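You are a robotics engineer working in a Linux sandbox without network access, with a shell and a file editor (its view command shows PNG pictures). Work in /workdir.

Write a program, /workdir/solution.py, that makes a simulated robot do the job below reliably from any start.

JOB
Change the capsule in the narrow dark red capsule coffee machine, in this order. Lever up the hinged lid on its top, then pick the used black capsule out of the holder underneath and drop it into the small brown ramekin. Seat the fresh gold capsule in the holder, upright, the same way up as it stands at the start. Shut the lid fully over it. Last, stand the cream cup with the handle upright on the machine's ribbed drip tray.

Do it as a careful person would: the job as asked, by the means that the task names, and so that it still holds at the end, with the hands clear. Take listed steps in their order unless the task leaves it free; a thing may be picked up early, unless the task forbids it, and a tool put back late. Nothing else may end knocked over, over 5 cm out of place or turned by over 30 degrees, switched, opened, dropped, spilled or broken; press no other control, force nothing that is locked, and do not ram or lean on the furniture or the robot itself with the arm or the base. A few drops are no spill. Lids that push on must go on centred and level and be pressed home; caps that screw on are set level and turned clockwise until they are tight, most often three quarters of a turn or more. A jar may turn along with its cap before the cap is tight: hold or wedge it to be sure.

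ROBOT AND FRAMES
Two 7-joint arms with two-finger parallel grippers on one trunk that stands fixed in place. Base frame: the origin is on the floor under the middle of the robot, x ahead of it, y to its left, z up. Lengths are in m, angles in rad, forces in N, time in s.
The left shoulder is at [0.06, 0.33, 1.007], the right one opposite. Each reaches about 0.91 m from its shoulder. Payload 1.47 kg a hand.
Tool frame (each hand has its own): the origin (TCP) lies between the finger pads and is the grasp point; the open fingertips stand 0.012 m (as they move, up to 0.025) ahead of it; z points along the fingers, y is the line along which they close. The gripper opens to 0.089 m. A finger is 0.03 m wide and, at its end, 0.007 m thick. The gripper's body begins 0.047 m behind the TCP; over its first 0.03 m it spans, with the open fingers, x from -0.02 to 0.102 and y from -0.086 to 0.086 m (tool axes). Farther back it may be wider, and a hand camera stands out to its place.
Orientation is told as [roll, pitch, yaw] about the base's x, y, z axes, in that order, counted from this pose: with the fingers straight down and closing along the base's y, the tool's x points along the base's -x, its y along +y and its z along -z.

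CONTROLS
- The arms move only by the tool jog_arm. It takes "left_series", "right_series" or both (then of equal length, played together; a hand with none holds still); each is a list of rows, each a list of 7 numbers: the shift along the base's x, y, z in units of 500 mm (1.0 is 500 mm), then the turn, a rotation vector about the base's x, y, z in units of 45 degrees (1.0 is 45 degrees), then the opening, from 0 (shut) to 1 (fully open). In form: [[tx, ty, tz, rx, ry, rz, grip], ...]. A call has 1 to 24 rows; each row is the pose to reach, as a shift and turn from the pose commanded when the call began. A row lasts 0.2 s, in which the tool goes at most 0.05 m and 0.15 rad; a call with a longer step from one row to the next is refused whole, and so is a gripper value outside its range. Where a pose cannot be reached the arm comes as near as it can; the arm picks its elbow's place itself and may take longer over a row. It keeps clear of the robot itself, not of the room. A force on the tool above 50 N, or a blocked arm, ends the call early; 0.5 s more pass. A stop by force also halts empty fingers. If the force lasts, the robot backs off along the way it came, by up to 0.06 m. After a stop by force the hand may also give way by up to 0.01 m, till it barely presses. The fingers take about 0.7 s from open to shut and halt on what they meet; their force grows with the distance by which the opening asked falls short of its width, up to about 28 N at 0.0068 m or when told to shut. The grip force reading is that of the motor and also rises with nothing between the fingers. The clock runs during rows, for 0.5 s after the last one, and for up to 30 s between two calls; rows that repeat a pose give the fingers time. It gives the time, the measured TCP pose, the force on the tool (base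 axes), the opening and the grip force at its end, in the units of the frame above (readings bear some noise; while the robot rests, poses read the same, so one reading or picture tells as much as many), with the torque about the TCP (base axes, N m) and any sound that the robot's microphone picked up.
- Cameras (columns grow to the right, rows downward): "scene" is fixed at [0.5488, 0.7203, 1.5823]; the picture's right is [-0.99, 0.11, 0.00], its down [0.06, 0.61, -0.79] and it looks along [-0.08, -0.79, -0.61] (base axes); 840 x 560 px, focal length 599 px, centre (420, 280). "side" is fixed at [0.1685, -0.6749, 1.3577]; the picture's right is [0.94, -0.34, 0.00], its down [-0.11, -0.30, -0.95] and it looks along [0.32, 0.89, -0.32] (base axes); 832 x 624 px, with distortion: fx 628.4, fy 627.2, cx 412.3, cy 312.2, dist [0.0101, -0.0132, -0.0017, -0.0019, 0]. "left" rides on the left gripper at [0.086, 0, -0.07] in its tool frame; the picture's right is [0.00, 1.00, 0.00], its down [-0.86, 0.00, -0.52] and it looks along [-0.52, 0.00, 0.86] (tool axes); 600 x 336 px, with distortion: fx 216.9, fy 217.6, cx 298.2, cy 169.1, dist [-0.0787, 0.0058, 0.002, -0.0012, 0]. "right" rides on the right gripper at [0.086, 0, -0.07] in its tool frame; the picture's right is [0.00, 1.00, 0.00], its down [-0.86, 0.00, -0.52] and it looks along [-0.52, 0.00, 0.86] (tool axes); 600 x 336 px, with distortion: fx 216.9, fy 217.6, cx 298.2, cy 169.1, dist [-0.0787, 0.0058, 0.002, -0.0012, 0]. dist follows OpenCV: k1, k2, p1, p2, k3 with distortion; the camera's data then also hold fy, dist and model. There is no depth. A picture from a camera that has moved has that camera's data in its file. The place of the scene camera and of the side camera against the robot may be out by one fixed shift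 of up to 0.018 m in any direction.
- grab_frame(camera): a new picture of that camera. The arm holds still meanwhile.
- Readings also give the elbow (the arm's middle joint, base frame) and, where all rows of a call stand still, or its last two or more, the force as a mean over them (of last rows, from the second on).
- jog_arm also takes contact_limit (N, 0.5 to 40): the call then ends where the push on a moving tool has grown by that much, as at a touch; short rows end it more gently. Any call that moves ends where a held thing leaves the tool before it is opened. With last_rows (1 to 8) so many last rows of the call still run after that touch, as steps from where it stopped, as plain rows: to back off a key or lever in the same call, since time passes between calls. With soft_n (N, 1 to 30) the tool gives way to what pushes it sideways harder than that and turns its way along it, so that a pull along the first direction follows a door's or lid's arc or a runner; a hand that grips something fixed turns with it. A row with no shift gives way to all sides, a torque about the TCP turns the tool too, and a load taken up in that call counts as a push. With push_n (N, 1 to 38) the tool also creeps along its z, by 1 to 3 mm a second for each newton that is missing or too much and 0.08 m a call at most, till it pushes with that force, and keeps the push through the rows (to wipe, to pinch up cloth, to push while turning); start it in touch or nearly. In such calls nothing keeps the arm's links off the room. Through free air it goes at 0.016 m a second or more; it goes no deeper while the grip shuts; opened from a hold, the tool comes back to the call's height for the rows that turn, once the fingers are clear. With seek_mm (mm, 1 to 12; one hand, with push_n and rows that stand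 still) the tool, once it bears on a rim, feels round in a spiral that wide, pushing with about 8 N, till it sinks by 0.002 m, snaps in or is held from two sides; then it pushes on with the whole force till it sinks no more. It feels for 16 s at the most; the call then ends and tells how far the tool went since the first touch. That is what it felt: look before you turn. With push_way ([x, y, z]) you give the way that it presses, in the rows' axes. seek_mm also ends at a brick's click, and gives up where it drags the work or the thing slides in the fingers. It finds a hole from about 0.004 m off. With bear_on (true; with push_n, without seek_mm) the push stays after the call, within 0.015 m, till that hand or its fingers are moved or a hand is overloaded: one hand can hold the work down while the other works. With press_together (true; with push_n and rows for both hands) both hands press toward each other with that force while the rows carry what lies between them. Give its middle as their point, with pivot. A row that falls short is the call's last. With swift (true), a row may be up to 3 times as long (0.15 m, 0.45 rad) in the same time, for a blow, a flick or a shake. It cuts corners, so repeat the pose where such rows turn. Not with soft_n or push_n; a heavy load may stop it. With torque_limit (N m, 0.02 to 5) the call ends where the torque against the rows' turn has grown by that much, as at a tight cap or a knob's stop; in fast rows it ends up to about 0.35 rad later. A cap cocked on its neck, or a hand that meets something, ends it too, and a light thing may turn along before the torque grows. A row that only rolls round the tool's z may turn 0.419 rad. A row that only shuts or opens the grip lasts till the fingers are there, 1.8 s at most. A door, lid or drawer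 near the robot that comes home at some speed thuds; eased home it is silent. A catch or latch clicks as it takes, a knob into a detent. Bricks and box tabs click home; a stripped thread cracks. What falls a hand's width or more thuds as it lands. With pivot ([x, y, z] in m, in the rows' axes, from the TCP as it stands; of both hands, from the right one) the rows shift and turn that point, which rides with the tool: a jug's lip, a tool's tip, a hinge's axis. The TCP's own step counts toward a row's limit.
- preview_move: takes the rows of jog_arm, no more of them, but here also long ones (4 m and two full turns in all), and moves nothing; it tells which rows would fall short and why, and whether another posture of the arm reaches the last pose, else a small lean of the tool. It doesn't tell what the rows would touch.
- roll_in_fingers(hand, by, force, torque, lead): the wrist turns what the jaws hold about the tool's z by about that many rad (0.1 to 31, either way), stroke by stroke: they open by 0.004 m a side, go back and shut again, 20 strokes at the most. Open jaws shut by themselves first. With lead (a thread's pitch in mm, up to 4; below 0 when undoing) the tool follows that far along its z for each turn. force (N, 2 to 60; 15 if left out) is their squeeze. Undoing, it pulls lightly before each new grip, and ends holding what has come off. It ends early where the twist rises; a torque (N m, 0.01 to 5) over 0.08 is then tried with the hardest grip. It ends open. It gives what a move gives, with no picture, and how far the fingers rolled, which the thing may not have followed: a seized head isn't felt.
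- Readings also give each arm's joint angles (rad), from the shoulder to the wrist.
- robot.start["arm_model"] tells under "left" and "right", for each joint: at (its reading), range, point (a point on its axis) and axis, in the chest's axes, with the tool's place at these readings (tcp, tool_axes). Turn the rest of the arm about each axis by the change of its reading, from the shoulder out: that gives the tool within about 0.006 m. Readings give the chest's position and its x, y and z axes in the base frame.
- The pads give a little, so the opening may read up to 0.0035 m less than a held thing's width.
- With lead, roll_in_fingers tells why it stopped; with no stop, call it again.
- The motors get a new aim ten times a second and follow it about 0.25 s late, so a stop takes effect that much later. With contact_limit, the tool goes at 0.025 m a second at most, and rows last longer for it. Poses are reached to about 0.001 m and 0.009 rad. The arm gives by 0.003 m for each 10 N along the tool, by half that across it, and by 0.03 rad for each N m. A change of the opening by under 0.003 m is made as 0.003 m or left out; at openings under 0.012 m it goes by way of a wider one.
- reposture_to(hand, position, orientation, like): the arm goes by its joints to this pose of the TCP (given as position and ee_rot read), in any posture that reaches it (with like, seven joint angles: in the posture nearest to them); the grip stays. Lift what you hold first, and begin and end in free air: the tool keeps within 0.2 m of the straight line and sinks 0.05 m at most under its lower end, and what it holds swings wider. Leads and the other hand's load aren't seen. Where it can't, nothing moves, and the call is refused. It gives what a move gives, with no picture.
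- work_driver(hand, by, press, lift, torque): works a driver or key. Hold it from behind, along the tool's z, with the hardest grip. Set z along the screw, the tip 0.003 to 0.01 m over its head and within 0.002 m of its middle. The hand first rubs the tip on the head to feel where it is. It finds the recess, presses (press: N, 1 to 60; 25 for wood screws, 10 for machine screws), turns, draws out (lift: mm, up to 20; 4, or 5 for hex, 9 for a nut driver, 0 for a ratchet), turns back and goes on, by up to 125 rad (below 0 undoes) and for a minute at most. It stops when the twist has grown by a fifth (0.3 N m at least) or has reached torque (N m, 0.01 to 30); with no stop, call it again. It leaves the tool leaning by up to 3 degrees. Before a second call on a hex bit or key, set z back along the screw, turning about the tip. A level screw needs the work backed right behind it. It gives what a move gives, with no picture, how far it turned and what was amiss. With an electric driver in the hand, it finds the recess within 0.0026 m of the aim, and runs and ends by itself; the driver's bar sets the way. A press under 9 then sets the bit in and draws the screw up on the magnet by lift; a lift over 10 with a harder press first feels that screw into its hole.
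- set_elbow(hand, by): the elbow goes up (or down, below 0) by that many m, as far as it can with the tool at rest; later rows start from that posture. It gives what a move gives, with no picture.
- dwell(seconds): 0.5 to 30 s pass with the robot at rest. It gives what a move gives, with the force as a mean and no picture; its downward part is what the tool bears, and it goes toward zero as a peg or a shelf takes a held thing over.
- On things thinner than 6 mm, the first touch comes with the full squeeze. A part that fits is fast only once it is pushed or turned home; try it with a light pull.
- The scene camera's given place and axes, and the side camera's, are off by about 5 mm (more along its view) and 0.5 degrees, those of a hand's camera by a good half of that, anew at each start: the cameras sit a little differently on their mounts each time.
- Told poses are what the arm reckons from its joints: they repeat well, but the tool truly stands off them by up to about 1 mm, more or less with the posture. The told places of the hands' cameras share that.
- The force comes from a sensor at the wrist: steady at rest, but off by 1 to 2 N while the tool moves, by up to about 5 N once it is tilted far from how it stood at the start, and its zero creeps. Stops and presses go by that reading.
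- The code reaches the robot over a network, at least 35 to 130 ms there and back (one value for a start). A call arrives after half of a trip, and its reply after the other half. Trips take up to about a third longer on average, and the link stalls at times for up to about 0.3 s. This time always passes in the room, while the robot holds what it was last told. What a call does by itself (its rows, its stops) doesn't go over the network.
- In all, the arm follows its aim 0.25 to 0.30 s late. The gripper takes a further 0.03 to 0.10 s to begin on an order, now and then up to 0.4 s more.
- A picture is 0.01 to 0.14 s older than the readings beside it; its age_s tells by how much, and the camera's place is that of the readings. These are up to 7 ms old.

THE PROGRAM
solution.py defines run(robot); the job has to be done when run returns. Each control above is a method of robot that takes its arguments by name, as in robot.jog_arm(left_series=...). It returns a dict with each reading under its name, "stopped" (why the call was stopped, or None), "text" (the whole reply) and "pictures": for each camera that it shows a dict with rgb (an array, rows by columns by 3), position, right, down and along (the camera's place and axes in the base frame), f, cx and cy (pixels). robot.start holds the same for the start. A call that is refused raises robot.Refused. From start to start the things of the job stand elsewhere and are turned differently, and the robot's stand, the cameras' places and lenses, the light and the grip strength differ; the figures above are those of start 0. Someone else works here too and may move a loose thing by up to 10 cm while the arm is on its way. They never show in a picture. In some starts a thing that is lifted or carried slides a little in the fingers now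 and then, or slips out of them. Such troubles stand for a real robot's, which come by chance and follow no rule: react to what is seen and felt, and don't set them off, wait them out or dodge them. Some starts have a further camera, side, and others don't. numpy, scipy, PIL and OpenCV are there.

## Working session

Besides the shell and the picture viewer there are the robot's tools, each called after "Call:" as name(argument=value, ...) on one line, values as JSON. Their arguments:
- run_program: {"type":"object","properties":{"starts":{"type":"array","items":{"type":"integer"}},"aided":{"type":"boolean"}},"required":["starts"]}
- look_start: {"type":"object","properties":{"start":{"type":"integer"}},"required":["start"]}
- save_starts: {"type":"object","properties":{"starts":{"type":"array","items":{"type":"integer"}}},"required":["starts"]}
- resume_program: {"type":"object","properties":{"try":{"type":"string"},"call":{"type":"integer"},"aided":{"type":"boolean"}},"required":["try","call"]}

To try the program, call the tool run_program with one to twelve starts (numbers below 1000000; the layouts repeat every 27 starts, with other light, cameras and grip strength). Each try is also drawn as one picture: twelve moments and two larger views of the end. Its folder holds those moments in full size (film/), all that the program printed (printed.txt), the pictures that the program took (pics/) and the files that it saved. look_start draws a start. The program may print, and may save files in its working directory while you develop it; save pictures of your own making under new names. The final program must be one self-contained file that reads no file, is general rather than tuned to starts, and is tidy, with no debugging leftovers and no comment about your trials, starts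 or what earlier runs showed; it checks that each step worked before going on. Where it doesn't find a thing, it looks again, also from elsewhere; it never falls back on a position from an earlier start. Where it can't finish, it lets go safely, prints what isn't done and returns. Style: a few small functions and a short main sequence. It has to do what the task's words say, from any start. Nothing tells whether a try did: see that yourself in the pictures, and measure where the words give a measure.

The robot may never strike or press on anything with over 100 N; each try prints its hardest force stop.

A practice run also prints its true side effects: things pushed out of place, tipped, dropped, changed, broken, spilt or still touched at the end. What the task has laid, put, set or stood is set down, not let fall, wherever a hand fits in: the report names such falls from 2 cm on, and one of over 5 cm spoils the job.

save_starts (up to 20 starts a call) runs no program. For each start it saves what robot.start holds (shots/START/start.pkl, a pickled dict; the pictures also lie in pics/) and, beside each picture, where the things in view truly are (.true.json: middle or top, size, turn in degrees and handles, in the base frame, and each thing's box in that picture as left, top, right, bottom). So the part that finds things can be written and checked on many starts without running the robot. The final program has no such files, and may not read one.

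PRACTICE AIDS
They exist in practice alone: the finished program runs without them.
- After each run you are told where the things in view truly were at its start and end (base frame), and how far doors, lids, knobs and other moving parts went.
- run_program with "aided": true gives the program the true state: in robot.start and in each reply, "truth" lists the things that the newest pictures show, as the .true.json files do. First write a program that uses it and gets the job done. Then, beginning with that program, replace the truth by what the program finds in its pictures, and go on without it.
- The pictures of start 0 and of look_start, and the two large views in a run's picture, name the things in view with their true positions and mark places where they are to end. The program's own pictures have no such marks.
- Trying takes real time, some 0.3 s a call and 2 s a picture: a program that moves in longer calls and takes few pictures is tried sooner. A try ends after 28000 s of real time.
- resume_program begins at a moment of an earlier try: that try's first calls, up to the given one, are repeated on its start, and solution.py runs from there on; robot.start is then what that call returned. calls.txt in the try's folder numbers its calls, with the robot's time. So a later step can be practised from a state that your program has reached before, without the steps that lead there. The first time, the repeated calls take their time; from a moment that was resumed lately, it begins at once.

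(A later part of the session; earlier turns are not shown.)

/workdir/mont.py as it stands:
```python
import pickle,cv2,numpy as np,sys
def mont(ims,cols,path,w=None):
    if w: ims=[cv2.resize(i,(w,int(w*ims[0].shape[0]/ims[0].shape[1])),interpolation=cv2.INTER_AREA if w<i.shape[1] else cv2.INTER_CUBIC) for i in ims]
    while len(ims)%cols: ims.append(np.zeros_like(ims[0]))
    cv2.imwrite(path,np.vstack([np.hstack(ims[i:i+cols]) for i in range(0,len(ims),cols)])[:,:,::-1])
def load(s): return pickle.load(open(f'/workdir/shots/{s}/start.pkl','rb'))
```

View /workdir/runs/027_start215/film.png

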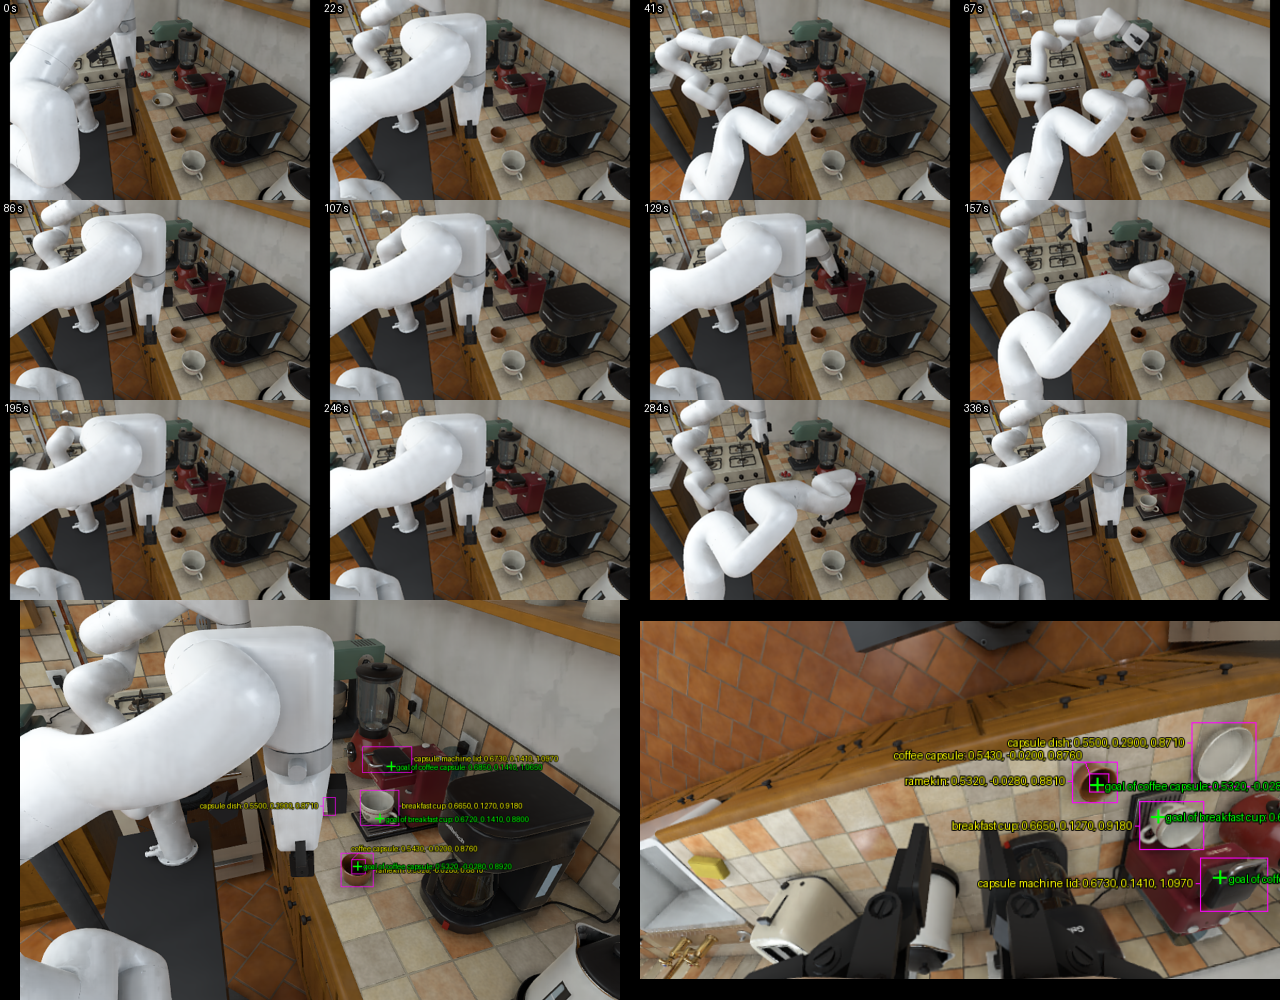

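```bash
cd /workdir && ls runs/027_start214 runs/027_start214/film; ls runs/027_start214/pics | head -60 | tr '\n' ' '; grep -n -i "stop\|force" runs/027_start214/calls.txt runs/027_start221/calls.txt | head
```

```text
runs/027_start214:
calls.txt
film
film.png
pics
printed.txt
solution.py

runs/027_start214/film:
00_0s.png
01_25s.png
02_46s.png
03_71s.png
04_94s.png
05_115s.png
06_148s.png
07_174s.png
08_217s.png
09_269s.png
10_310s.png
11_368s.png
000_left.json 000_left.png 000_right.json 000_right.png 000_scene.json 000_scene.png 000_side.json 000_side.png 005_left.json 005_left.png 006_right.json 006_right.png 007_scene.json 007_scene.png 012_right.json 012_right.png 021_left.json 021_left.png 024_left.json 024_left.png 068_left.json 068_left.png 069_right.json 069_right.png 070_scene.json 070_scene.png 074_left.json 074_left.png 103_left.json 103_left.png 109_left.json 109_left.png 110_right.json 110_right.png 111_scene.json 111_scene.png 114_left.json 114_left.png 126_left.json 126_left.png 129_left.json 129_left.png 135_left.json 135_left.png 139_left.json 139_left.png 140_right.json 140_right.png 141_scene.json 141_scene.png 144_left.json 144_left.png 150_left.json 150_left.png 155_left.json 155_left.png 160_left.json 160_left.png 168_left.json 168_left.png 
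```

```bash
cd /workdir && cat > /tmp/m27.py <<'EOF'
import glob,json,sys,cv2,numpy as np
run=sys.argv[1]
H=[];F=[];R=[]
for d in sorted(glob.glob(f'runs/{run}_start*')):
    ps=[]
    for j in sorted(glob.glob(d+'/pics/*.json')):
        if 'left' in j or 'right' in j:
            c=json.load(open(j)); ps.append((j[:-5]+'.png',np.array(c['position']),np.array(c['along'])))
    # holder views: looks down at about 61 degrees from the vertical, camera high
    slant=lambda p:np.degrees(np.arccos(-p[2][2]))
    hold=[p for p in ps if 57<slant(p)<65 and 1.17<p[1][2]<1.23]
    front=[p for p in ps if 63<slant(p)<70 and p[1][2]>1.14]
    for L,p,box in ((H,hold[-1],(60,260,200,400)),(F,ps[-1],(0,336,130,466))):
        im=cv2.imread(p[0])[::-1,::-1]; im=(255*(im/255)**.75).astype(np.uint8)
        im=cv2.resize(im[box[0]:box[1],box[2]:box[3]],(300,300)); cv2.putText(im,d[-3:],(5,18),0,.6,(0,255,0),2); L.append(im)
g=lambda L:np.vstack([np.hstack(L[i:i+4]) for i in range(0,len(L)//4*4,4)])
cv2.imwrite('v/hold.png',g(H)); cv2.imwrite('v/front.png',g(F))
EOF
python3 /tmp/m27.py 027
```

```text
(no output)
```

View /workdir/v/hold.png

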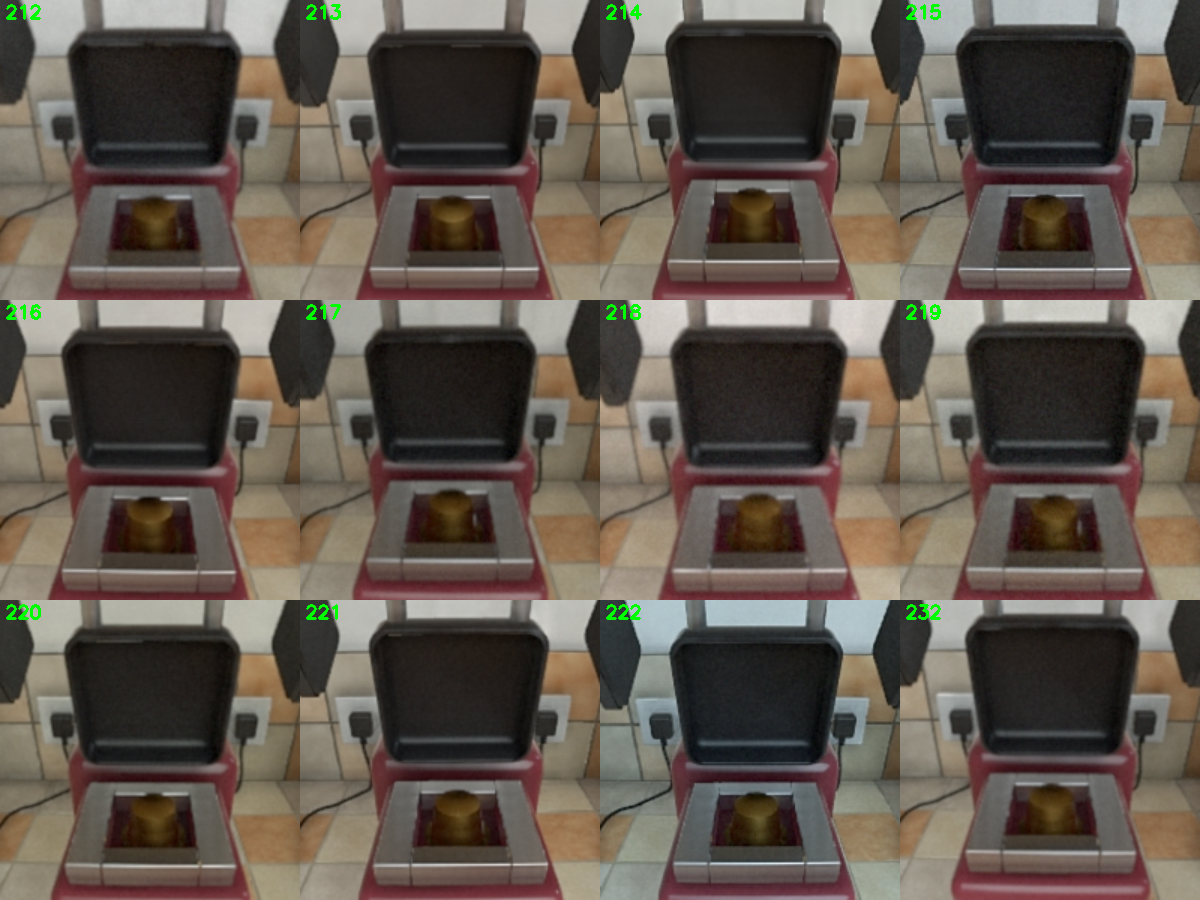

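View /workdir/v/front.png

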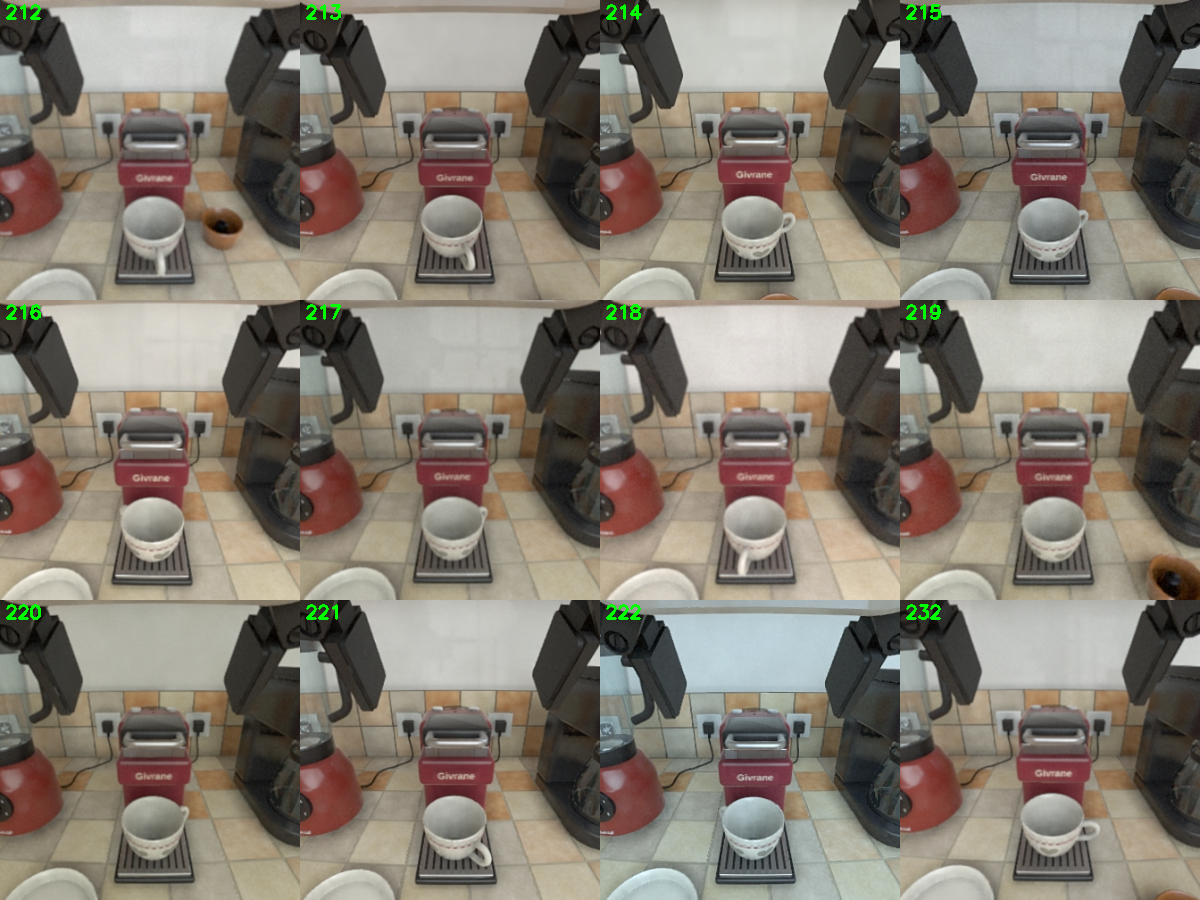

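Call:
run_program(starts=[224,225,226,227,228,229,230,231,233,234,235,236])

```text
start 224: the program ran to its end; ended at 271 s after 190 calls; force stops 1, the hardest at 50 N; side effects: none; picture: runs/028_start224/film.png
truly, at the start (base frame, m): capsule machine lid middle [0.673, 0.09, 1.097], turned to -0.0 degrees (shut 0.0, open 80.0); ramekin middle [0.53, 0.031, 0.881], turned -100.0 degrees; coffee capsule middle [0.51, 0.235, 0.877], turned 180.0 degrees; capsule holder top [0.685, 0.09, 1.065], turned -90.0 degrees; breakfast cup middle [0.505, -0.27, 0.898], turned 129.0 degrees; capsule machine drip tray top [0.672, 0.09, 0.88], turned -90.0 degrees
truly, at the end (base frame, m): capsule machine lid middle [0.674, 0.09, 1.097], turned to -0.0 degrees (shut 0.0, open 80.0); coffee capsule middle [0.529, 0.026, 0.877], turned -176.0 degrees; ramekin middle [0.53, 0.031, 0.881], turned -100.0 degrees; coffee capsule middle [0.687, 0.09, 1.078], turned -178.0 degrees; capsule holder top [0.686, 0.09, 1.065], turned -90.0 degrees; breakfast cup middle [0.646, 0.097, 0.918], turned 161.0 degrees; capsule machine drip tray top [0.673, 0.09, 0.88], turned -90.0 degrees; capsule dish middle [0.55, 0.24, 0.871], turned 180.0 degrees
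truly, parts that move: capsule machine lid turns from 0 (shut) to 80 (open) degrees: -0 at the start, -0 to 80 on the way, -0 at the end; coffee machine switch turns from -7 (shut) to 7 (open) degrees: -7 at the start, -7 to -7 on the way, -7 at the end; coffee machine lid turns from 0 (shut) to 100 (open) degrees: -0 at the start, -0 to -0 on the way, -0 at the end; kettle lid turns from 0 (shut) to 82 (open) degrees: -0 at the start, -0 to -0 on the way, -0 at the end; kettle switch turns from 0 (shut) to 14 (open) degrees: 0 at the start, 0 to 0 on the way, 0 at the end; tea towel drawer slides from 0 (shut) to 328 (open) mm: -0 at the start, -0 to -0 on the way, -0 at the end; capsule machine power switch turns from 0 (shut) to 50 (open) degrees: 0 at the start, 0 to 0.1 on the way, 0.1 at the end; long coffee button slides from 0 (shut) to 3 (open) mm: -0 at the start, -0 to -0 on the way, -0 at the end
Done.

start 225: the program ran to its end; ended at 296 s after 188 calls; force stops 0; side effects: none; picture: runs/028_start225/film.png
truly, at the start (base frame, m): capsule machine lid middle [0.673, 0.09, 1.097], turned to -0.0 degrees (shut 0.0, open 80.0); ramekin middle [0.438, 0.001, 0.881], turned -93.0 degrees; coffee capsule middle [0.51, 0.235, 0.877], turned 180.0 degrees; capsule holder top [0.685, 0.09, 1.065], turned -90.0 degrees; breakfast cup middle [0.531, -0.424, 0.898], turned 119.0 degrees; capsule machine drip tray top [0.672, 0.09, 0.88], turned -90.0 degrees
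truly, at the end (base frame, m): capsule machine lid middle [0.672, 0.09, 1.097], turned to -0.0 degrees (shut 0.0, open 80.0); coffee capsule middle [0.442, 0.002, 0.877], turned -176.0 degrees; ramekin middle [0.438, 0.001, 0.881], turned -93.0 degrees; coffee capsule middle [0.686, 0.091, 1.078], turned -177.0 degrees; capsule holder top [0.685, 0.09, 1.065], turned -90.0 degrees; breakfast cup middle [0.645, 0.095, 0.918], turned 164.0 degrees; capsule machine drip tray top [0.672, 0.09, 0.88], turned -90.0 degrees; capsule dish middle [0.55, 0.24, 0.871], turned 180.0 degrees
truly, parts that move: capsule machine lid turns from 0 (shut) to 80 (open) degrees: -0 at the start, -0 to 80 on the way, -0 at the end; kettle switch turns from 0 (shut) to 14 (open) degrees: 0 at the start, 0 to 0 on the way, 0 at the end; kettle lid turns from 0 (shut) to 82 (open) degrees: -0 at the start, -0 to -0 on the way, -0 at the end; coffee machine switch turns from -7 (shut) to 7 (open) degrees: -7 at the start, -7 to -7 on the way, -7 at the end; tea towel drawer slides from 0 (shut) to 328 (open) mm: -0 at the start, -0 to -0 on the way, -0 at the end; coffee machine lid turns from 0 (shut) to 100 (open) degrees: -0 at the start, -0 to -0 on the way, -0 at the end; long coffee button slides from 0 (shut) to 3 (open) mm: -0 at the start, -0 to -0 on the way, -0 at the end; espresso button slides from 0 (shut) to 3 (open) mm: -0 at the start, -0 to -0 on the way, -0 at the end
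Done.

start 226: the program ran to its end; ended at 299 s after 202 calls; force stops 0; side effects: none; picture: runs/028_start226/film.png
truly, at the start (base frame, m): capsule machine lid middle [0.623, 0.09, 1.097], turned to -0.0 degrees (shut 0.0, open 80.0); ramekin middle [0.546, -0.072, 0.881], turned 120.0 degrees; coffee capsule middle [0.46, 0.235, 0.877], turned 180.0 degrees; capsule holder top [0.635, 0.09, 1.065], turned -90.0 degrees; breakfast cup middle [0.439, -0.37, 0.898], turned -134.0 degrees; capsule machine drip tray top [0.622, 0.09, 0.88], turned -90.0 degrees
truly, at the end (base frame, m): capsule machine lid middle [0.623, 0.091, 1.097], turned to -0.0 degrees (shut 0.0, open 80.0); coffee capsule middle [0.537, -0.07, 0.877], turned 177.0 degrees; ramekin middle [0.546, -0.072, 0.881], turned 120.0 degrees; coffee capsule middle [0.636, 0.092, 1.078], turned -177.0 degrees; capsule holder top [0.636, 0.091, 1.065], turned -90.0 degrees; breakfast cup middle [0.612, 0.079, 0.918], turned -93.0 degrees; capsule machine drip tray top [0.623, 0.091, 0.88], turned -90.0 degrees; blender lid middle [0.72, 0.39, 1.222], turned -90.0 degrees; coffee machine lid middle [0.738, -0.23, 1.166], turned to -0.0 degrees (shut 0.0, open 100.0); capsule dish middle [0.5, 0.24, 0.871], turned -180.0 degrees; blender jug middle [0.72, 0.365, 1.113], turned -90.0 degrees; blender speed dial middle [0.627, 0.39, 0.945], turned to 0.0 degrees (shut 0.0, open 120.0)
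truly, parts that move: capsule machine lid turns from 0 (shut) to 80 (open) degrees: -0 at the start, -0 to 79.1 on the way, -0 at the end; blender speed dial turns from 0 (shut) to 120 (open) degrees: 0 at the start, 0 to 0 on the way, 0 at the end; coffee machine lid turns from 0 (shut) to 100 (open) degrees: -0 at the start, -0 to -0 on the way, -0 at the end; coffee machine switch turns from -7 (shut) to 7 (open) degrees: -7 at the start, -7 to -7 on the way, -7 at the end; kettle lid turns from 0 (shut) to 82 (open) degrees: -0 at the start, -0 to -0 on the way, -0 at the end; kettle switch turns from 0 (shut) to 14 (open) degrees: 0 at the start, 0 to 0 on the way, 0 at the end; tea towel drawer slides from 0 (shut) to 328 (open) mm: -0 at the start, -0 to -0 on the way, -0 at the end; long coffee button slides from 0 (shut) to 3 (open) mm: -0 at the start, -0 to -0 on the way, -0 at the end
Done.

start 227: the program ran to its end; ended at 287 s after 188 calls; force stops 0; side effects: none; picture: runs/028_start227/film.png
truly, at the start (base frame, m): capsule machine lid middle [0.623, 0.14, 1.097], turned to -0.0 degrees (shut 0.0, open 80.0); ramekin middle [0.413, 0.056, 0.881], turned -74.0 degrees; coffee capsule middle [0.46, 0.285, 0.877], turned 180.0 degrees; capsule holder top [0.635, 0.14, 1.065], turned -90.0 degrees; breakfast cup middle [0.472, -0.314, 0.898], turned -57.0 degrees; capsule machine drip tray top [0.622, 0.14, 0.88], turned -90.0 degrees
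truly, at the end (base frame, m): capsule machine lid middle [0.623, 0.141, 1.097], turned to -0.0 degrees (shut 0.0, open 80.0); coffee capsule middle [0.422, 0.055, 0.877], turned 172.0 degrees; ramekin middle [0.413, 0.056, 0.881], turned -74.0 degrees; coffee capsule middle [0.634, 0.14, 1.078], turned 177.0 degrees; capsule holder top [0.635, 0.141, 1.065], turned -90.0 degrees; breakfast cup middle [0.619, 0.153, 0.918], turned 47.0 degrees; capsule machine drip tray top [0.622, 0.141, 0.88], turned -90.0 degrees; capsule dish middle [0.5, 0.29, 0.871], turned 180.0 degrees; blender lid middle [0.72, 0.44, 1.222], turned -90.0 degrees; coffee machine lid middle [0.738, -0.18, 1.166], turned to -0.0 degrees (shut 0.0, open 100.0); blender jug middle [0.72, 0.415, 1.113], turned -90.0 degrees
truly, parts that move: capsule machine lid turns from 0 (shut) to 80 (open) degrees: -0 at the start, -0 to 79.9 on the way, -0 at the end; coffee machine lid turns from 0 (shut) to 100 (open) degrees: -0 at the start, -0 to -0 on the way, -0 at the end; coffee machine switch turns from -7 (shut) to 7 (open) degrees: -7 at the start, -7 to -7 on the way, -7 at the end; kettle lid turns from 0 (shut) to 82 (open) degrees: -0 at the start, -0 to -0 on the way, -0 at the end; kettle switch turns from 0 (shut) to 14 (open) degrees: 0 at the start, 0 to 0 on the way, 0 at the end; tea towel drawer slides from 0 (shut) to 328 (open) mm: -0 at the start, -0 to -0 on the way, -0 at the end; capsule machine power switch turns from 0 (shut) to 50 (open) degrees: 0 at the start, 0 to 0.1 on the way, 0.1 at the end; long coffee button slides from 0 (shut) to 3 (open) mm: -0 at the start, -0 to -0 on the way, -0 at the end
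Done.

start 228: the program ran to its end; ended at 307 s after 202 calls; force stops 0; side effects: none; picture: runs/028_start228/film.png
truly, at the start (base frame, m): capsule machine lid middle [0.673, 0.04, 1.097], turned to -0.0 degrees (shut 0.0, open 80.0); ramekin middle [0.588, -0.124, 0.881], turned 103.0 degrees; coffee capsule middle [0.51, 0.185, 0.877], turned 180.0 degrees; capsule holder top [0.685, 0.04, 1.065], turned -90.0 degrees; breakfast cup middle [0.459, -0.128, 0.898], turned -110.0 degrees; capsule machine drip tray top [0.672, 0.04, 0.88], turned -90.0 degrees
truly, at the end (base frame, m): capsule machine lid middle [0.672, 0.041, 1.097], turned to -0.0 degrees (shut 0.0, open 80.0); coffee capsule middle [0.595, -0.127, 0.877], turned 141.0 degrees; ramekin middle [0.588, -0.124, 0.881], turned 103.0 degrees; coffee capsule middle [0.687, 0.041, 1.078], turned 178.0 degrees; capsule holder top [0.684, 0.041, 1.065], turned -90.0 degrees; breakfast cup middle [0.657, 0.025, 0.918], turned -90.0 degrees; capsule machine drip tray top [0.671, 0.041, 0.88], turned -90.0 degrees; blender lid middle [0.77, 0.34, 1.222], turned -90.0 degrees
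truly, parts that move: capsule machine lid turns from 0 (shut) to 80 (open) degrees: -0 at the start, -0 to 78.6 on the way, -0 at the end; long coffee button slides from 0 (shut) to 3 (open) mm: -0 at the start, -0 to -0 on the way, -0 at the end; coffee machine switch turns from -7 (shut) to 7 (open) degrees: -7 at the start, -7 to -7 on the way, -7 at the end; coffee machine lid turns from 0 (shut) to 100 (open) degrees: -0 at the start, -0 to -0 on the way, -0 at the end; espresso button slides from 0 (shut) to 3 (open) mm: -0 at the start, -0 to -0 on the way, -0 at the end; candle drawer slides from 0 (shut) to 328 (open) mm: 0 at the start, 0 to 0 on the way, 0 at the end; blender speed dial turns from 0 (shut) to 120 (open) degrees: 0 at the start, 0 to 0 on the way, 0 at the end; capsule machine power switch turns from 0 (shut) to 50 (open) degrees: 0.1 at the start, 0.1 to 0.1 on the way, 0.1 at the end
Done.

start 229: the program ran to its end; ended at 286 s after 196 calls; force stops 0; side effects: none; picture: runs/028_start229/film.png
truly, at the start (base frame, m): capsule machine lid middle [0.673, 0.14, 1.097], turned to -0.0 degrees (shut 0.0, open 80.0); ramekin middle [0.503, -0.039, 0.881], turned 91.0 degrees; coffee capsule middle [0.51, 0.285, 0.877], turned 180.0 degrees; capsule holder top [0.685, 0.14, 1.065], turned -90.0 degrees; breakfast cup middle [0.491, -0.323, 0.898], turned 15.0 degrees; capsule machine drip tray top [0.672, 0.14, 0.88], turned -90.0 degrees
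truly, at the end (base frame, m): capsule machine lid middle [0.673, 0.141, 1.097], turned to -0.0 degrees (shut 0.0, open 80.0); coffee capsule middle [0.495, -0.042, 0.877], turned 170.0 degrees; ramekin middle [0.503, -0.039, 0.881], turned 91.0 degrees; coffee capsule middle [0.685, 0.141, 1.078], turned 176.0 degrees; capsule holder top [0.685, 0.141, 1.065], turned -90.0 degrees; breakfast cup middle [0.67, 0.156, 0.918], turned 48.0 degrees; capsule machine drip tray top [0.672, 0.141, 0.88], turned -90.0 degrees; capsule dish middle [0.55, 0.29, 0.871], turned 180.0 degrees
truly, parts that move: capsule machine lid turns from 0 (shut) to 80 (open) degrees: -0 at the start, -0 to 80 on the way, -0 at the end; coffee machine switch turns from -7 (shut) to 7 (open) degrees: -7 at the start, -7 to -7 on the way, -7 at the end; kettle switch turns from 0 (shut) to 14 (open) degrees: 0 at the start, 0 to 0 on the way, 0 at the end; kettle lid turns from 0 (shut) to 82 (open) degrees: -0 at the start, -0 to -0 on the way, -0 at the end; coffee machine lid turns from 0 (shut) to 100 (open) degrees: -0 at the start, -0 to -0 on the way, -0 at the end; tea towel drawer slides from 0 (shut) to 328 (open) mm: -0 at the start, -0 to -0 on the way, -0 at the end; capsule machine power switch turns from 0 (shut) to 50 (open) degrees: 0 at the start, 0 to 0.1 on the way, 0.1 at the end; long coffee button slides from 0 (shut) to 3 (open) mm: -0 at the start, -0 to -0 on the way, -0 at the end
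Done.

start 230: the program ran to its end; ended at 319 s after 193 calls; force stops 0; side effects: none; picture: runs/028_start230/film.png
truly, at the start (base frame, m): capsule machine lid middle [0.673, 0.09, 1.097], turned to -0.0 degrees (shut 0.0, open 80.0); ramekin middle [0.494, 0.068, 0.881], turned -99.0 degrees; coffee capsule middle [0.51, 0.235, 0.877], turned 180.0 degrees; capsule holder top [0.685, 0.09, 1.065], turned -90.0 degrees; breakfast cup middle [0.549, -0.398, 0.898], turned -143.0 degrees; capsule machine drip tray top [0.672, 0.09, 0.88], turned -90.0 degrees
truly, at the end (base frame, m): capsule machine lid middle [0.672, 0.092, 1.097], turned to -0.0 degrees (shut 0.0, open 80.0); coffee capsule middle [0.503, 0.071, 0.877], turned 180.0 degrees; ramekin middle [0.494, 0.068, 0.881], turned -99.0 degrees; coffee capsule middle [0.684, 0.091, 1.078], turned -178.0 degrees; capsule holder top [0.685, 0.092, 1.065], turned -91.0 degrees; breakfast cup middle [0.649, 0.081, 0.918], turned -122.0 degrees; capsule machine drip tray top [0.672, 0.092, 0.88], turned -91.0 degrees; capsule dish middle [0.55, 0.24, 0.871], turned 180.0 degrees
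truly, parts that move: capsule machine lid turns from 0 (shut) to 80 (open) degrees: -0 at the start, -0 to 80 on the way, -0 at the end; coffee machine switch turns from -7 (shut) to 7 (open) degrees: -7 at the start, -7 to -7 on the way, -7 at the end; coffee machine lid turns from 0 (shut) to 100 (open) degrees: -0 at the start, -0 to -0 on the way, -0 at the end; kettle lid turns from 0 (shut) to 82 (open) degrees: -0 at the start, -0 to -0 on the way, -0 at the end; kettle switch turns from 0 (shut) to 14 (open) degrees: 0 at the start, 0 to 0 on the way, 0 at the end; tea towel drawer slides from 0 (shut) to 328 (open) mm: -0 at the start, -0 to -0 on the way, -0 at the end; espresso button slides from 0 (shut) to 3 (open) mm: -0 at the start, -0 to -0 on the way, -0 at the end; long coffee button slides from 0 (shut) to 3 (open) mm: -0 at the start, -0 to -0 on the way, -0 at the end
Done.

start 231: the program ran to its end; ended at 278 s after 186 calls; force stops 0; side effects: none; picture: runs/028_start231/film.png
truly, at the start (base frame, m): capsule machine lid middle [0.623, 0.09, 1.097], turned to -0.0 degrees (shut 0.0, open 80.0); ramekin middle [0.392, 0.089, 0.881], turned 52.0 degrees; coffee capsule middle [0.46, 0.235, 0.877], turned 180.0 degrees; capsule holder top [0.635, 0.09, 1.065], turned -90.0 degrees; breakfast cup middle [0.477, -0.261, 0.898], turned 83.0 degrees; capsule machine drip tray top [0.622, 0.09, 0.88], turned -90.0 degrees
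truly, at the end (base frame, m): capsule machine lid middle [0.623, 0.09, 1.097], turned to -0.0 degrees (shut 0.0, open 80.0); coffee capsule middle [0.392, 0.083, 0.877], turned -153.0 degrees; ramekin middle [0.392, 0.089, 0.881], turned 52.0 degrees; coffee capsule middle [0.635, 0.091, 1.078], turned -177.0 degrees; capsule holder top [0.635, 0.09, 1.065], turned -90.0 degrees; breakfast cup middle [0.593, 0.097, 0.918], turned 163.0 degrees; capsule machine drip tray top [0.622, 0.09, 0.88], turned -90.0 degrees; blender lid middle [0.72, 0.39, 1.222], turned -90.0 degrees; coffee machine lid middle [0.738, -0.23, 1.166], turned to -0.0 degrees (shut 0.0, open 100.0); capsule dish middle [0.5, 0.24, 0.871], turned 180.0 degrees; blender jug middle [0.72, 0.365, 1.113], turned -90.0 degrees; blender speed dial middle [0.627, 0.39, 0.945], turned to 0.0 degrees (shut 0.0, open 120.0)
truly, parts that move: capsule machine lid turns from 0 (shut) to 80 (open) degrees: -0 at the start, -0 to 80 on the way, -0 at the end; blender speed dial turns from 0 (shut) to 120 (open) degrees: 0 at the start, 0 to 0 on the way, 0 at the end; coffee machine lid turns from 0 (shut) to 100 (open) degrees: -0 at the start, -0 to -0 on the way, -0 at the end; coffee machine switch turns from -7 (shut) to 7 (open) degrees: -7 at the start, -7 to -7 on the way, -7 at the end; kettle lid turns from 0 (shut) to 82 (open) degrees: -0 at the start, -0 to -0 on the way, -0 at the end; kettle switch turns from 0 (shut) to 14 (open) degrees: 0 at the start, 0 to 0 on the way, 0 at the end; tea towel drawer slides from 0 (shut) to 328 (open) mm: -0 at the start, -0 to -0 on the way, -0 at the end; capsule machine power switch turns from 0 (shut) to 50 (open) degrees: 0 at the start, 0 to 0.1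 on the way, 0.1 at the end
Done.

start 233: the program ran to its end; ended at 278 s after 190 calls; force stops 0; side effects: none; picture: runs/028_start233/film.png
truly, at the start (base frame, m): capsule machine lid middle [0.673, 0.14, 1.097], turned to -0.0 degrees (shut 0.0, open 80.0); ramekin middle [0.455, 0.099, 0.881], turned 179.0 degrees; coffee capsule middle [0.51, 0.285, 0.877], turned 180.0 degrees; capsule holder top [0.685, 0.14, 1.065], turned -90.0 degrees; breakfast cup middle [0.48, -0.316, 0.898], turned -150.0 degrees; capsule machine drip tray top [0.672, 0.14, 0.88], turned -90.0 degrees
truly, at the end (base frame, m): capsule machine lid middle [0.673, 0.141, 1.097], turned to -0.0 degrees (shut 0.0, open 80.0); coffee capsule middle [0.455, 0.102, 0.877], turned 171.0 degrees; ramekin middle [0.455, 0.099, 0.881], turned 179.0 degrees; coffee capsule middle [0.685, 0.142, 1.078], turned -176.0 degrees; capsule holder top [0.685, 0.141, 1.065], turned -90.0 degrees; breakfast cup middle [0.655, 0.135, 0.918], turned -131.0 degrees; capsule machine drip tray top [0.672, 0.141, 0.88], turned -90.0 degrees; capsule dish middle [0.55, 0.29, 0.871], turned 180.0 degrees
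truly, parts that move: capsule machine lid turns from 0 (shut) to 80 (open) degrees: -0 at the start, -0 to 80 on the way, -0 at the end; coffee machine switch turns from -7 (shut) to 7 (open) degrees: -7 at the start, -7 to -7 on the way, -7 at the end; kettle lid turns from 0 (shut) to 82 (open) degrees: -0 at the start, -0 to -0 on the way, -0 at the end; kettle switch turns from 0 (shut) to 14 (open) degrees: 0 at the start, 0 to 0 on the way, 0 at the end; coffee machine lid turns from 0 (shut) to 100 (open) degrees: -0 at the start, -0 to -0 on the way, -0 at the end; tea towel drawer slides from 0 (shut) to 328 (open) mm: -0 at the start, -0 to -0 on the way, -0 at the end; capsule machine power switch turns from 0 (shut) to 50 (open) degrees: 0 at the start, 0 to 0.1 on the way, 0.1 at the end; long coffee button slides from 0 (shut) to 3 (open) mm: -0 at the start, -0 to -0 on the way, -0 at the end
Done.

start 234: the program ran to its end; ended at 329 s after 216 calls; force stops 0; side effects: none; picture: runs/028_start234/film.png
truly, at the start (base frame, m): capsule machine lid middle [0.673, 0.09, 1.097], turned to -0.0 degrees (shut 0.0, open 80.0); ramekin middle [0.532, -0.033, 0.881], turned -170.0 degrees; coffee capsule middle [0.51, 0.235, 0.877], turned 180.0 degrees; capsule holder top [0.685, 0.09, 1.065], turned -90.0 degrees; breakfast cup middle [0.498, -0.417, 0.898], turned 115.0 degrees; capsule machine drip tray top [0.672, 0.09, 0.88], turned -90.0 degrees
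truly, at the end (base frame, m): capsule machine lid middle [0.673, 0.091, 1.097], turned to -0.0 degrees (shut 0.0, open 80.0); coffee capsule middle [0.502, 0.02, 0.877], turned 175.0 degrees; ramekin middle [0.499, 0.027, 0.881], turned -165.0 degrees; coffee capsule middle [0.687, 0.091, 1.078], turned -176.0 degrees; capsule holder top [0.685, 0.091, 1.065], turned -90.0 degrees; breakfast cup middle [0.644, 0.093, 0.918], turned 170.0 degrees; capsule machine drip tray top [0.672, 0.091, 0.88], turned -90.0 degrees; capsule dish middle [0.55, 0.24, 0.871], turned 180.0 degrees
truly, parts that move: capsule machine lid turns from 0 (shut) to 80 (open) degrees: -0 at the start, -0 to 79.4 on the way, -0 at the end; kettle switch turns from 0 (shut) to 14 (open) degrees: 0 at the start, 0 to 0 on the way, 0 at the end; kettle lid turns from 0 (shut) to 82 (open) degrees: -0 at the start, -0 to -0 on the way, -0 at the end; coffee machine switch turns from -7 (shut) to 7 (open) degrees: -7 at the start, -7 to -7 on the way, -7 at the end; coffee machine lid turns from 0 (shut) to 100 (open) degrees: -0 at the start, -0 to -0 on the way, -0 at the end; tea towel drawer slides from 0 (shut) to 328 (open) mm: -0 at the start, -0 to -0 on the way, -0 at the end; long coffee button slides from 0 (shut) to 3 (open) mm: -0 at the start, -0 to -0 on the way, -0 at the end; espresso button slides from 0 (shut) to 3 (open) mm: -0 at the start, -0 to -0 on the way, -0 at the end
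remove_used_capsule: the left arm was stopped on its way (stopped in row 5 (left hand): the held thing left the tool; the commanded pose is now the measured one)
Done.

start 235: the program ran to its end; ended at 291 s after 197 calls; force stops 0; side effects: none; picture: runs/028_start235/film.png
truly, at the start (base frame, m): capsule machine lid middle [0.673, 0.09, 1.097], turned to -0.0 degrees (shut 0.0, open 80.0); ramekin middle [0.487, -0.079, 0.881], turned -141.0 degrees; coffee capsule middle [0.51, 0.235, 0.877], turned 180.0 degrees; capsule holder top [0.685, 0.09, 1.065], turned -90.0 degrees; breakfast cup middle [0.487, -0.342, 0.898], turned 32.0 degrees; capsule machine drip tray top [0.672, 0.09, 0.88], turned -90.0 degrees
truly, at the end (base frame, m): capsule machine lid middle [0.673, 0.091, 1.097], turned to -0.0 degrees (shut 0.0, open 80.0); coffee capsule middle [0.478, -0.078, 0.877], turned 142.0 degrees; ramekin middle [0.487, -0.079, 0.881], turned -141.0 degrees; coffee capsule middle [0.685, 0.091, 1.078], turned -178.0 degrees; capsule holder top [0.686, 0.091, 1.065], turned -90.0 degrees; breakfast cup middle [0.666, 0.107, 0.918], turned 63.0 degrees; capsule machine drip tray top [0.673, 0.091, 0.88], turned -90.0 degrees; capsule dish middle [0.55, 0.24, 0.871], turned 180.0 degrees
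truly, parts that move: capsule machine lid turns from 0 (shut) to 80 (open) degrees: -0 at the start, -0 to 80 on the way, -0 at the end; coffee machine switch turns from -7 (shut) to 7 (open) degrees: -7 at the start, -7 to -7 on the way, -7 at the end; kettle lid turns from 0 (shut) to 82 (open) degrees: -0 at the start, -0 to -0 on the way, -0 at the end; kettle switch turns from 0 (shut) to 14 (open) degrees: 0 at the start, 0 to 0 on the way, 0 at the end; coffee machine lid turns from 0 (shut) to 100 (open) degrees: -0 at the start, -0 to -0 on the way, -0 at the end; tea towel drawer slides from 0 (shut) to 328 (open) mm: -0 at the start, -0 to -0 on the way, -0 at the end; capsule machine power switch turns from 0 (shut) to 50 (open) degrees: 0 at the start, 0 to 0.1 on the way, 0.1 at the end; long coffee button slides from 0 (shut) to 3 (open) mm: -0 at the start, -0 to -0 on the way, -0 at the end
Done.

start 236: the program ran to its end; ended at 276 s after 192 calls; force stops 0; side effects: none; picture: runs/028_start236/film.png
truly, at the start (base frame, m): capsule machine lid middle [0.673, 0.14, 1.097], turned to -0.0 degrees (shut 0.0, open 80.0); ramekin middle [0.536, -0.028, 0.881], turned -130.0 degrees; coffee capsule middle [0.51, 0.285, 0.877], turned 180.0 degrees; capsule holder top [0.685, 0.14, 1.065], turned -90.0 degrees; breakfast cup middle [0.521, -0.192, 0.898], turned -66.0 degrees; capsule machine drip tray top [0.672, 0.14, 0.88], turned -90.0 degrees
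truly, at the end (base frame, m): capsule machine lid middle [0.673, 0.141, 1.097], turned to -0.0 degrees (shut 0.0, open 80.0); coffee capsule middle [0.524, -0.031, 0.877], turned 180.0 degrees; ramekin middle [0.536, -0.028, 0.881], turned -130.0 degrees; coffee capsule middle [0.684, 0.14, 1.078], turned 176.0 degrees; capsule holder top [0.685, 0.141, 1.065], turned -90.0 degrees; breakfast cup middle [0.67, 0.129, 0.918], turned -52.0 degrees; capsule machine drip tray top [0.672, 0.141, 0.88], turned -90.0 degrees; capsule dish middle [0.55, 0.29, 0.871], turned 180.0 degrees
truly, parts that move: capsule machine lid turns from 0 (shut) to 80 (open) degrees: -0 at the start, -0 to 80 on the way, -0 at the end; coffee machine switch turns from -7 (shut) to 7 (open) degrees: -7 at the start, -7 to -7 on the way, -7 at the end; coffee machine lid turns from 0 (shut) to 100 (open) degrees: -0 at the start, -0 to -0 on the way, -0 at the end; kettle lid turns from 0 (shut) to 82 (open) degrees: -0 at the start, -0 to -0 on the way, -0 at the end; kettle switch turns from 0 (shut) to 14 (open) degrees: 0 at the start, 0 to 0 on the way, 0 at the end; capsule machine power switch turns from 0 (shut) to 50 (open) degrees: 0 at the start, 0 to 0.1 on the way, 0.1 at the end; long coffee button slides from 0 (shut) to 3 (open) mm: -0 at the start, -0 to -0 on the way, -0 at the end; candle drawer slides from 0 (shut) to 328 (open) mm: 0 at the start, 0 to 0 on the way, 0 at the end
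Done.
```

```bash
cd /workdir && ls runs/027_start215/pics/*.png | xargs -n1 basename | tr '\n' ' '; cat > /tmp/mm.py <<'EOF'
import sys,glob,cv2,numpy as np
from mont import mont
d=sys.argv[1]; lo,hi=int(sys.argv[2]),int(sys.argv[3]); ims=[]
for f in sorted(glob.glob(f'runs/{d}/pics/*.png')):
    b=f.split('/')[-1]
    if lo<=int(b[:3])<=hi and ('left' in b or 'right' in b):
        im=cv2.imread(f)[::-1,::-1,::-1]; im=(255*(im/255)**.8).astype(np.uint8).copy(); cv2.putText(im,b,(5,15),0,.5,(0,255,0)); ims.append(im)
mont(ims,int(sys.argv[4]) if len(sys.argv)>4 else 3,'v/a.png'); print(len(ims))
EOF
PYTHONPATH=. python3 /tmp/mm.py 027_start215 60 135
```

```text
000_left.png 000_right.png 000_scene.png 000_side.png 005_left.png 006_right.png 007_scene.png 011_right.png 016_right.png 023_left.png 062_left.png 069_left.png 070_right.png 071_scene.png 075_left.png 091_left.png 092_right.png 093_scene.png 097_left.png 110_left.png 112_left.png 121_right.png 128_left.png 129_right.png 130_scene.png 134_left.png 140_left.png 145_left.png 150_left.png 158_left.png 166_left.png 170_left.png 171_right.png 172_scene.png 175_left.png 201_left.png 206_left.png 207_right.png 208_scene.png 211_left.png 218_right.png 224_right.png 229_right.png 246_left.png Traceback (most recent call last):
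  File "/tmp/mm.py", line 1, in <module>
    import sys,glob,cv2,numpy as np
ModuleNotFoundError: No module named 'cv2'
```

```bash
cd /workdir && export PYTHONPATH=$PYTHONPATH:. && python3 /tmp/mm.py 027_start215 74 122 3 && cp v/a.png v/b215.png && python3 /tmp/mm.py 028_start234 0 135 3 && cp v/a.png v/b234.png && python3 /tmp/m27.py 028; ls runs/028_start234/pics/*.png | xargs -n1 basename | tr '\n' ' '
```

```text
9
21
000_left.png 000_right.png 000_scene.png 000_side.png 005_left.png 006_right.png 007_scene.png 012_right.png 019_right.png 027_left.png 063_left.png 070_left.png 071_right.png 072_scene.png 076_left.png 082_left.png 098_left.png 099_right.png 100_scene.png 104_left.png 115_left.png 118_left.png 124_left.png 130_left.png 131_right.png 132_scene.png 136_left.png 142_left.png 147_left.png 152_left.png 160_left.png 168_left.png 172_left.png 173_right.png 174_scene.png 177_left.png 202_left.png 206_left.png 207_right.png 208_scene.png 211_left.png 218_left.png 224_right.png 227_right.png 245_left.png 
```

View /workdir/v/b215.png

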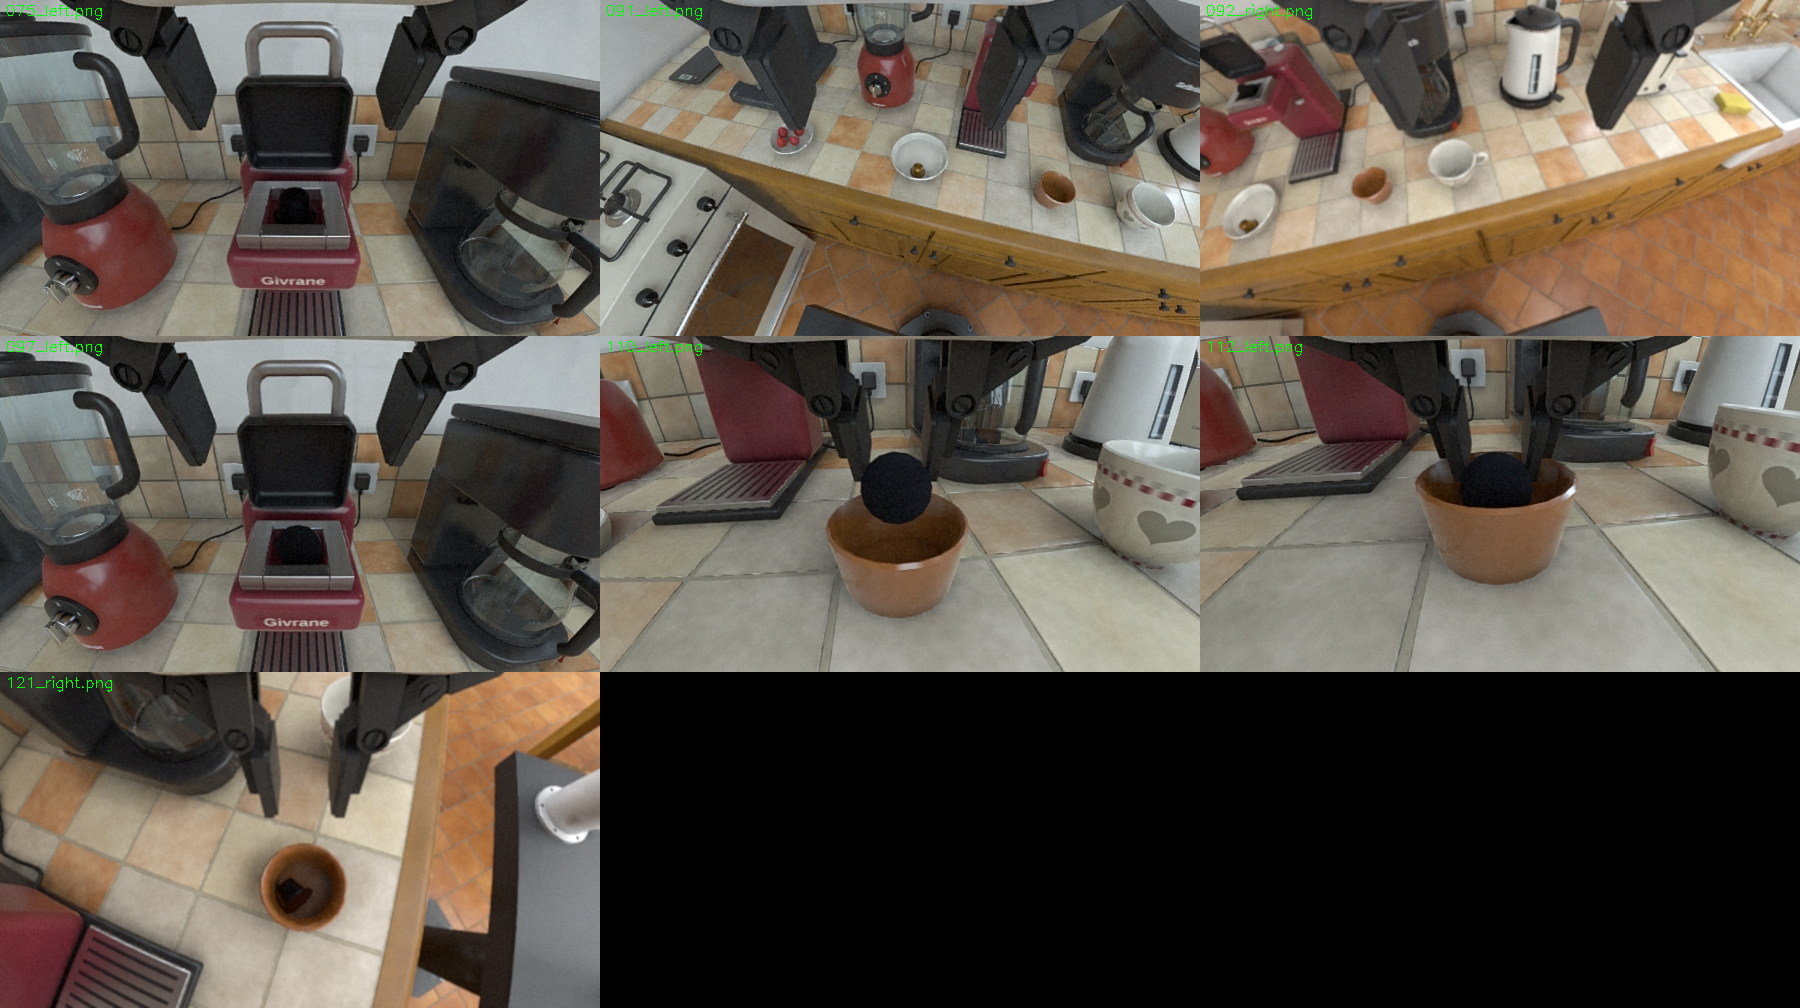

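View /workdir/v/b234.png

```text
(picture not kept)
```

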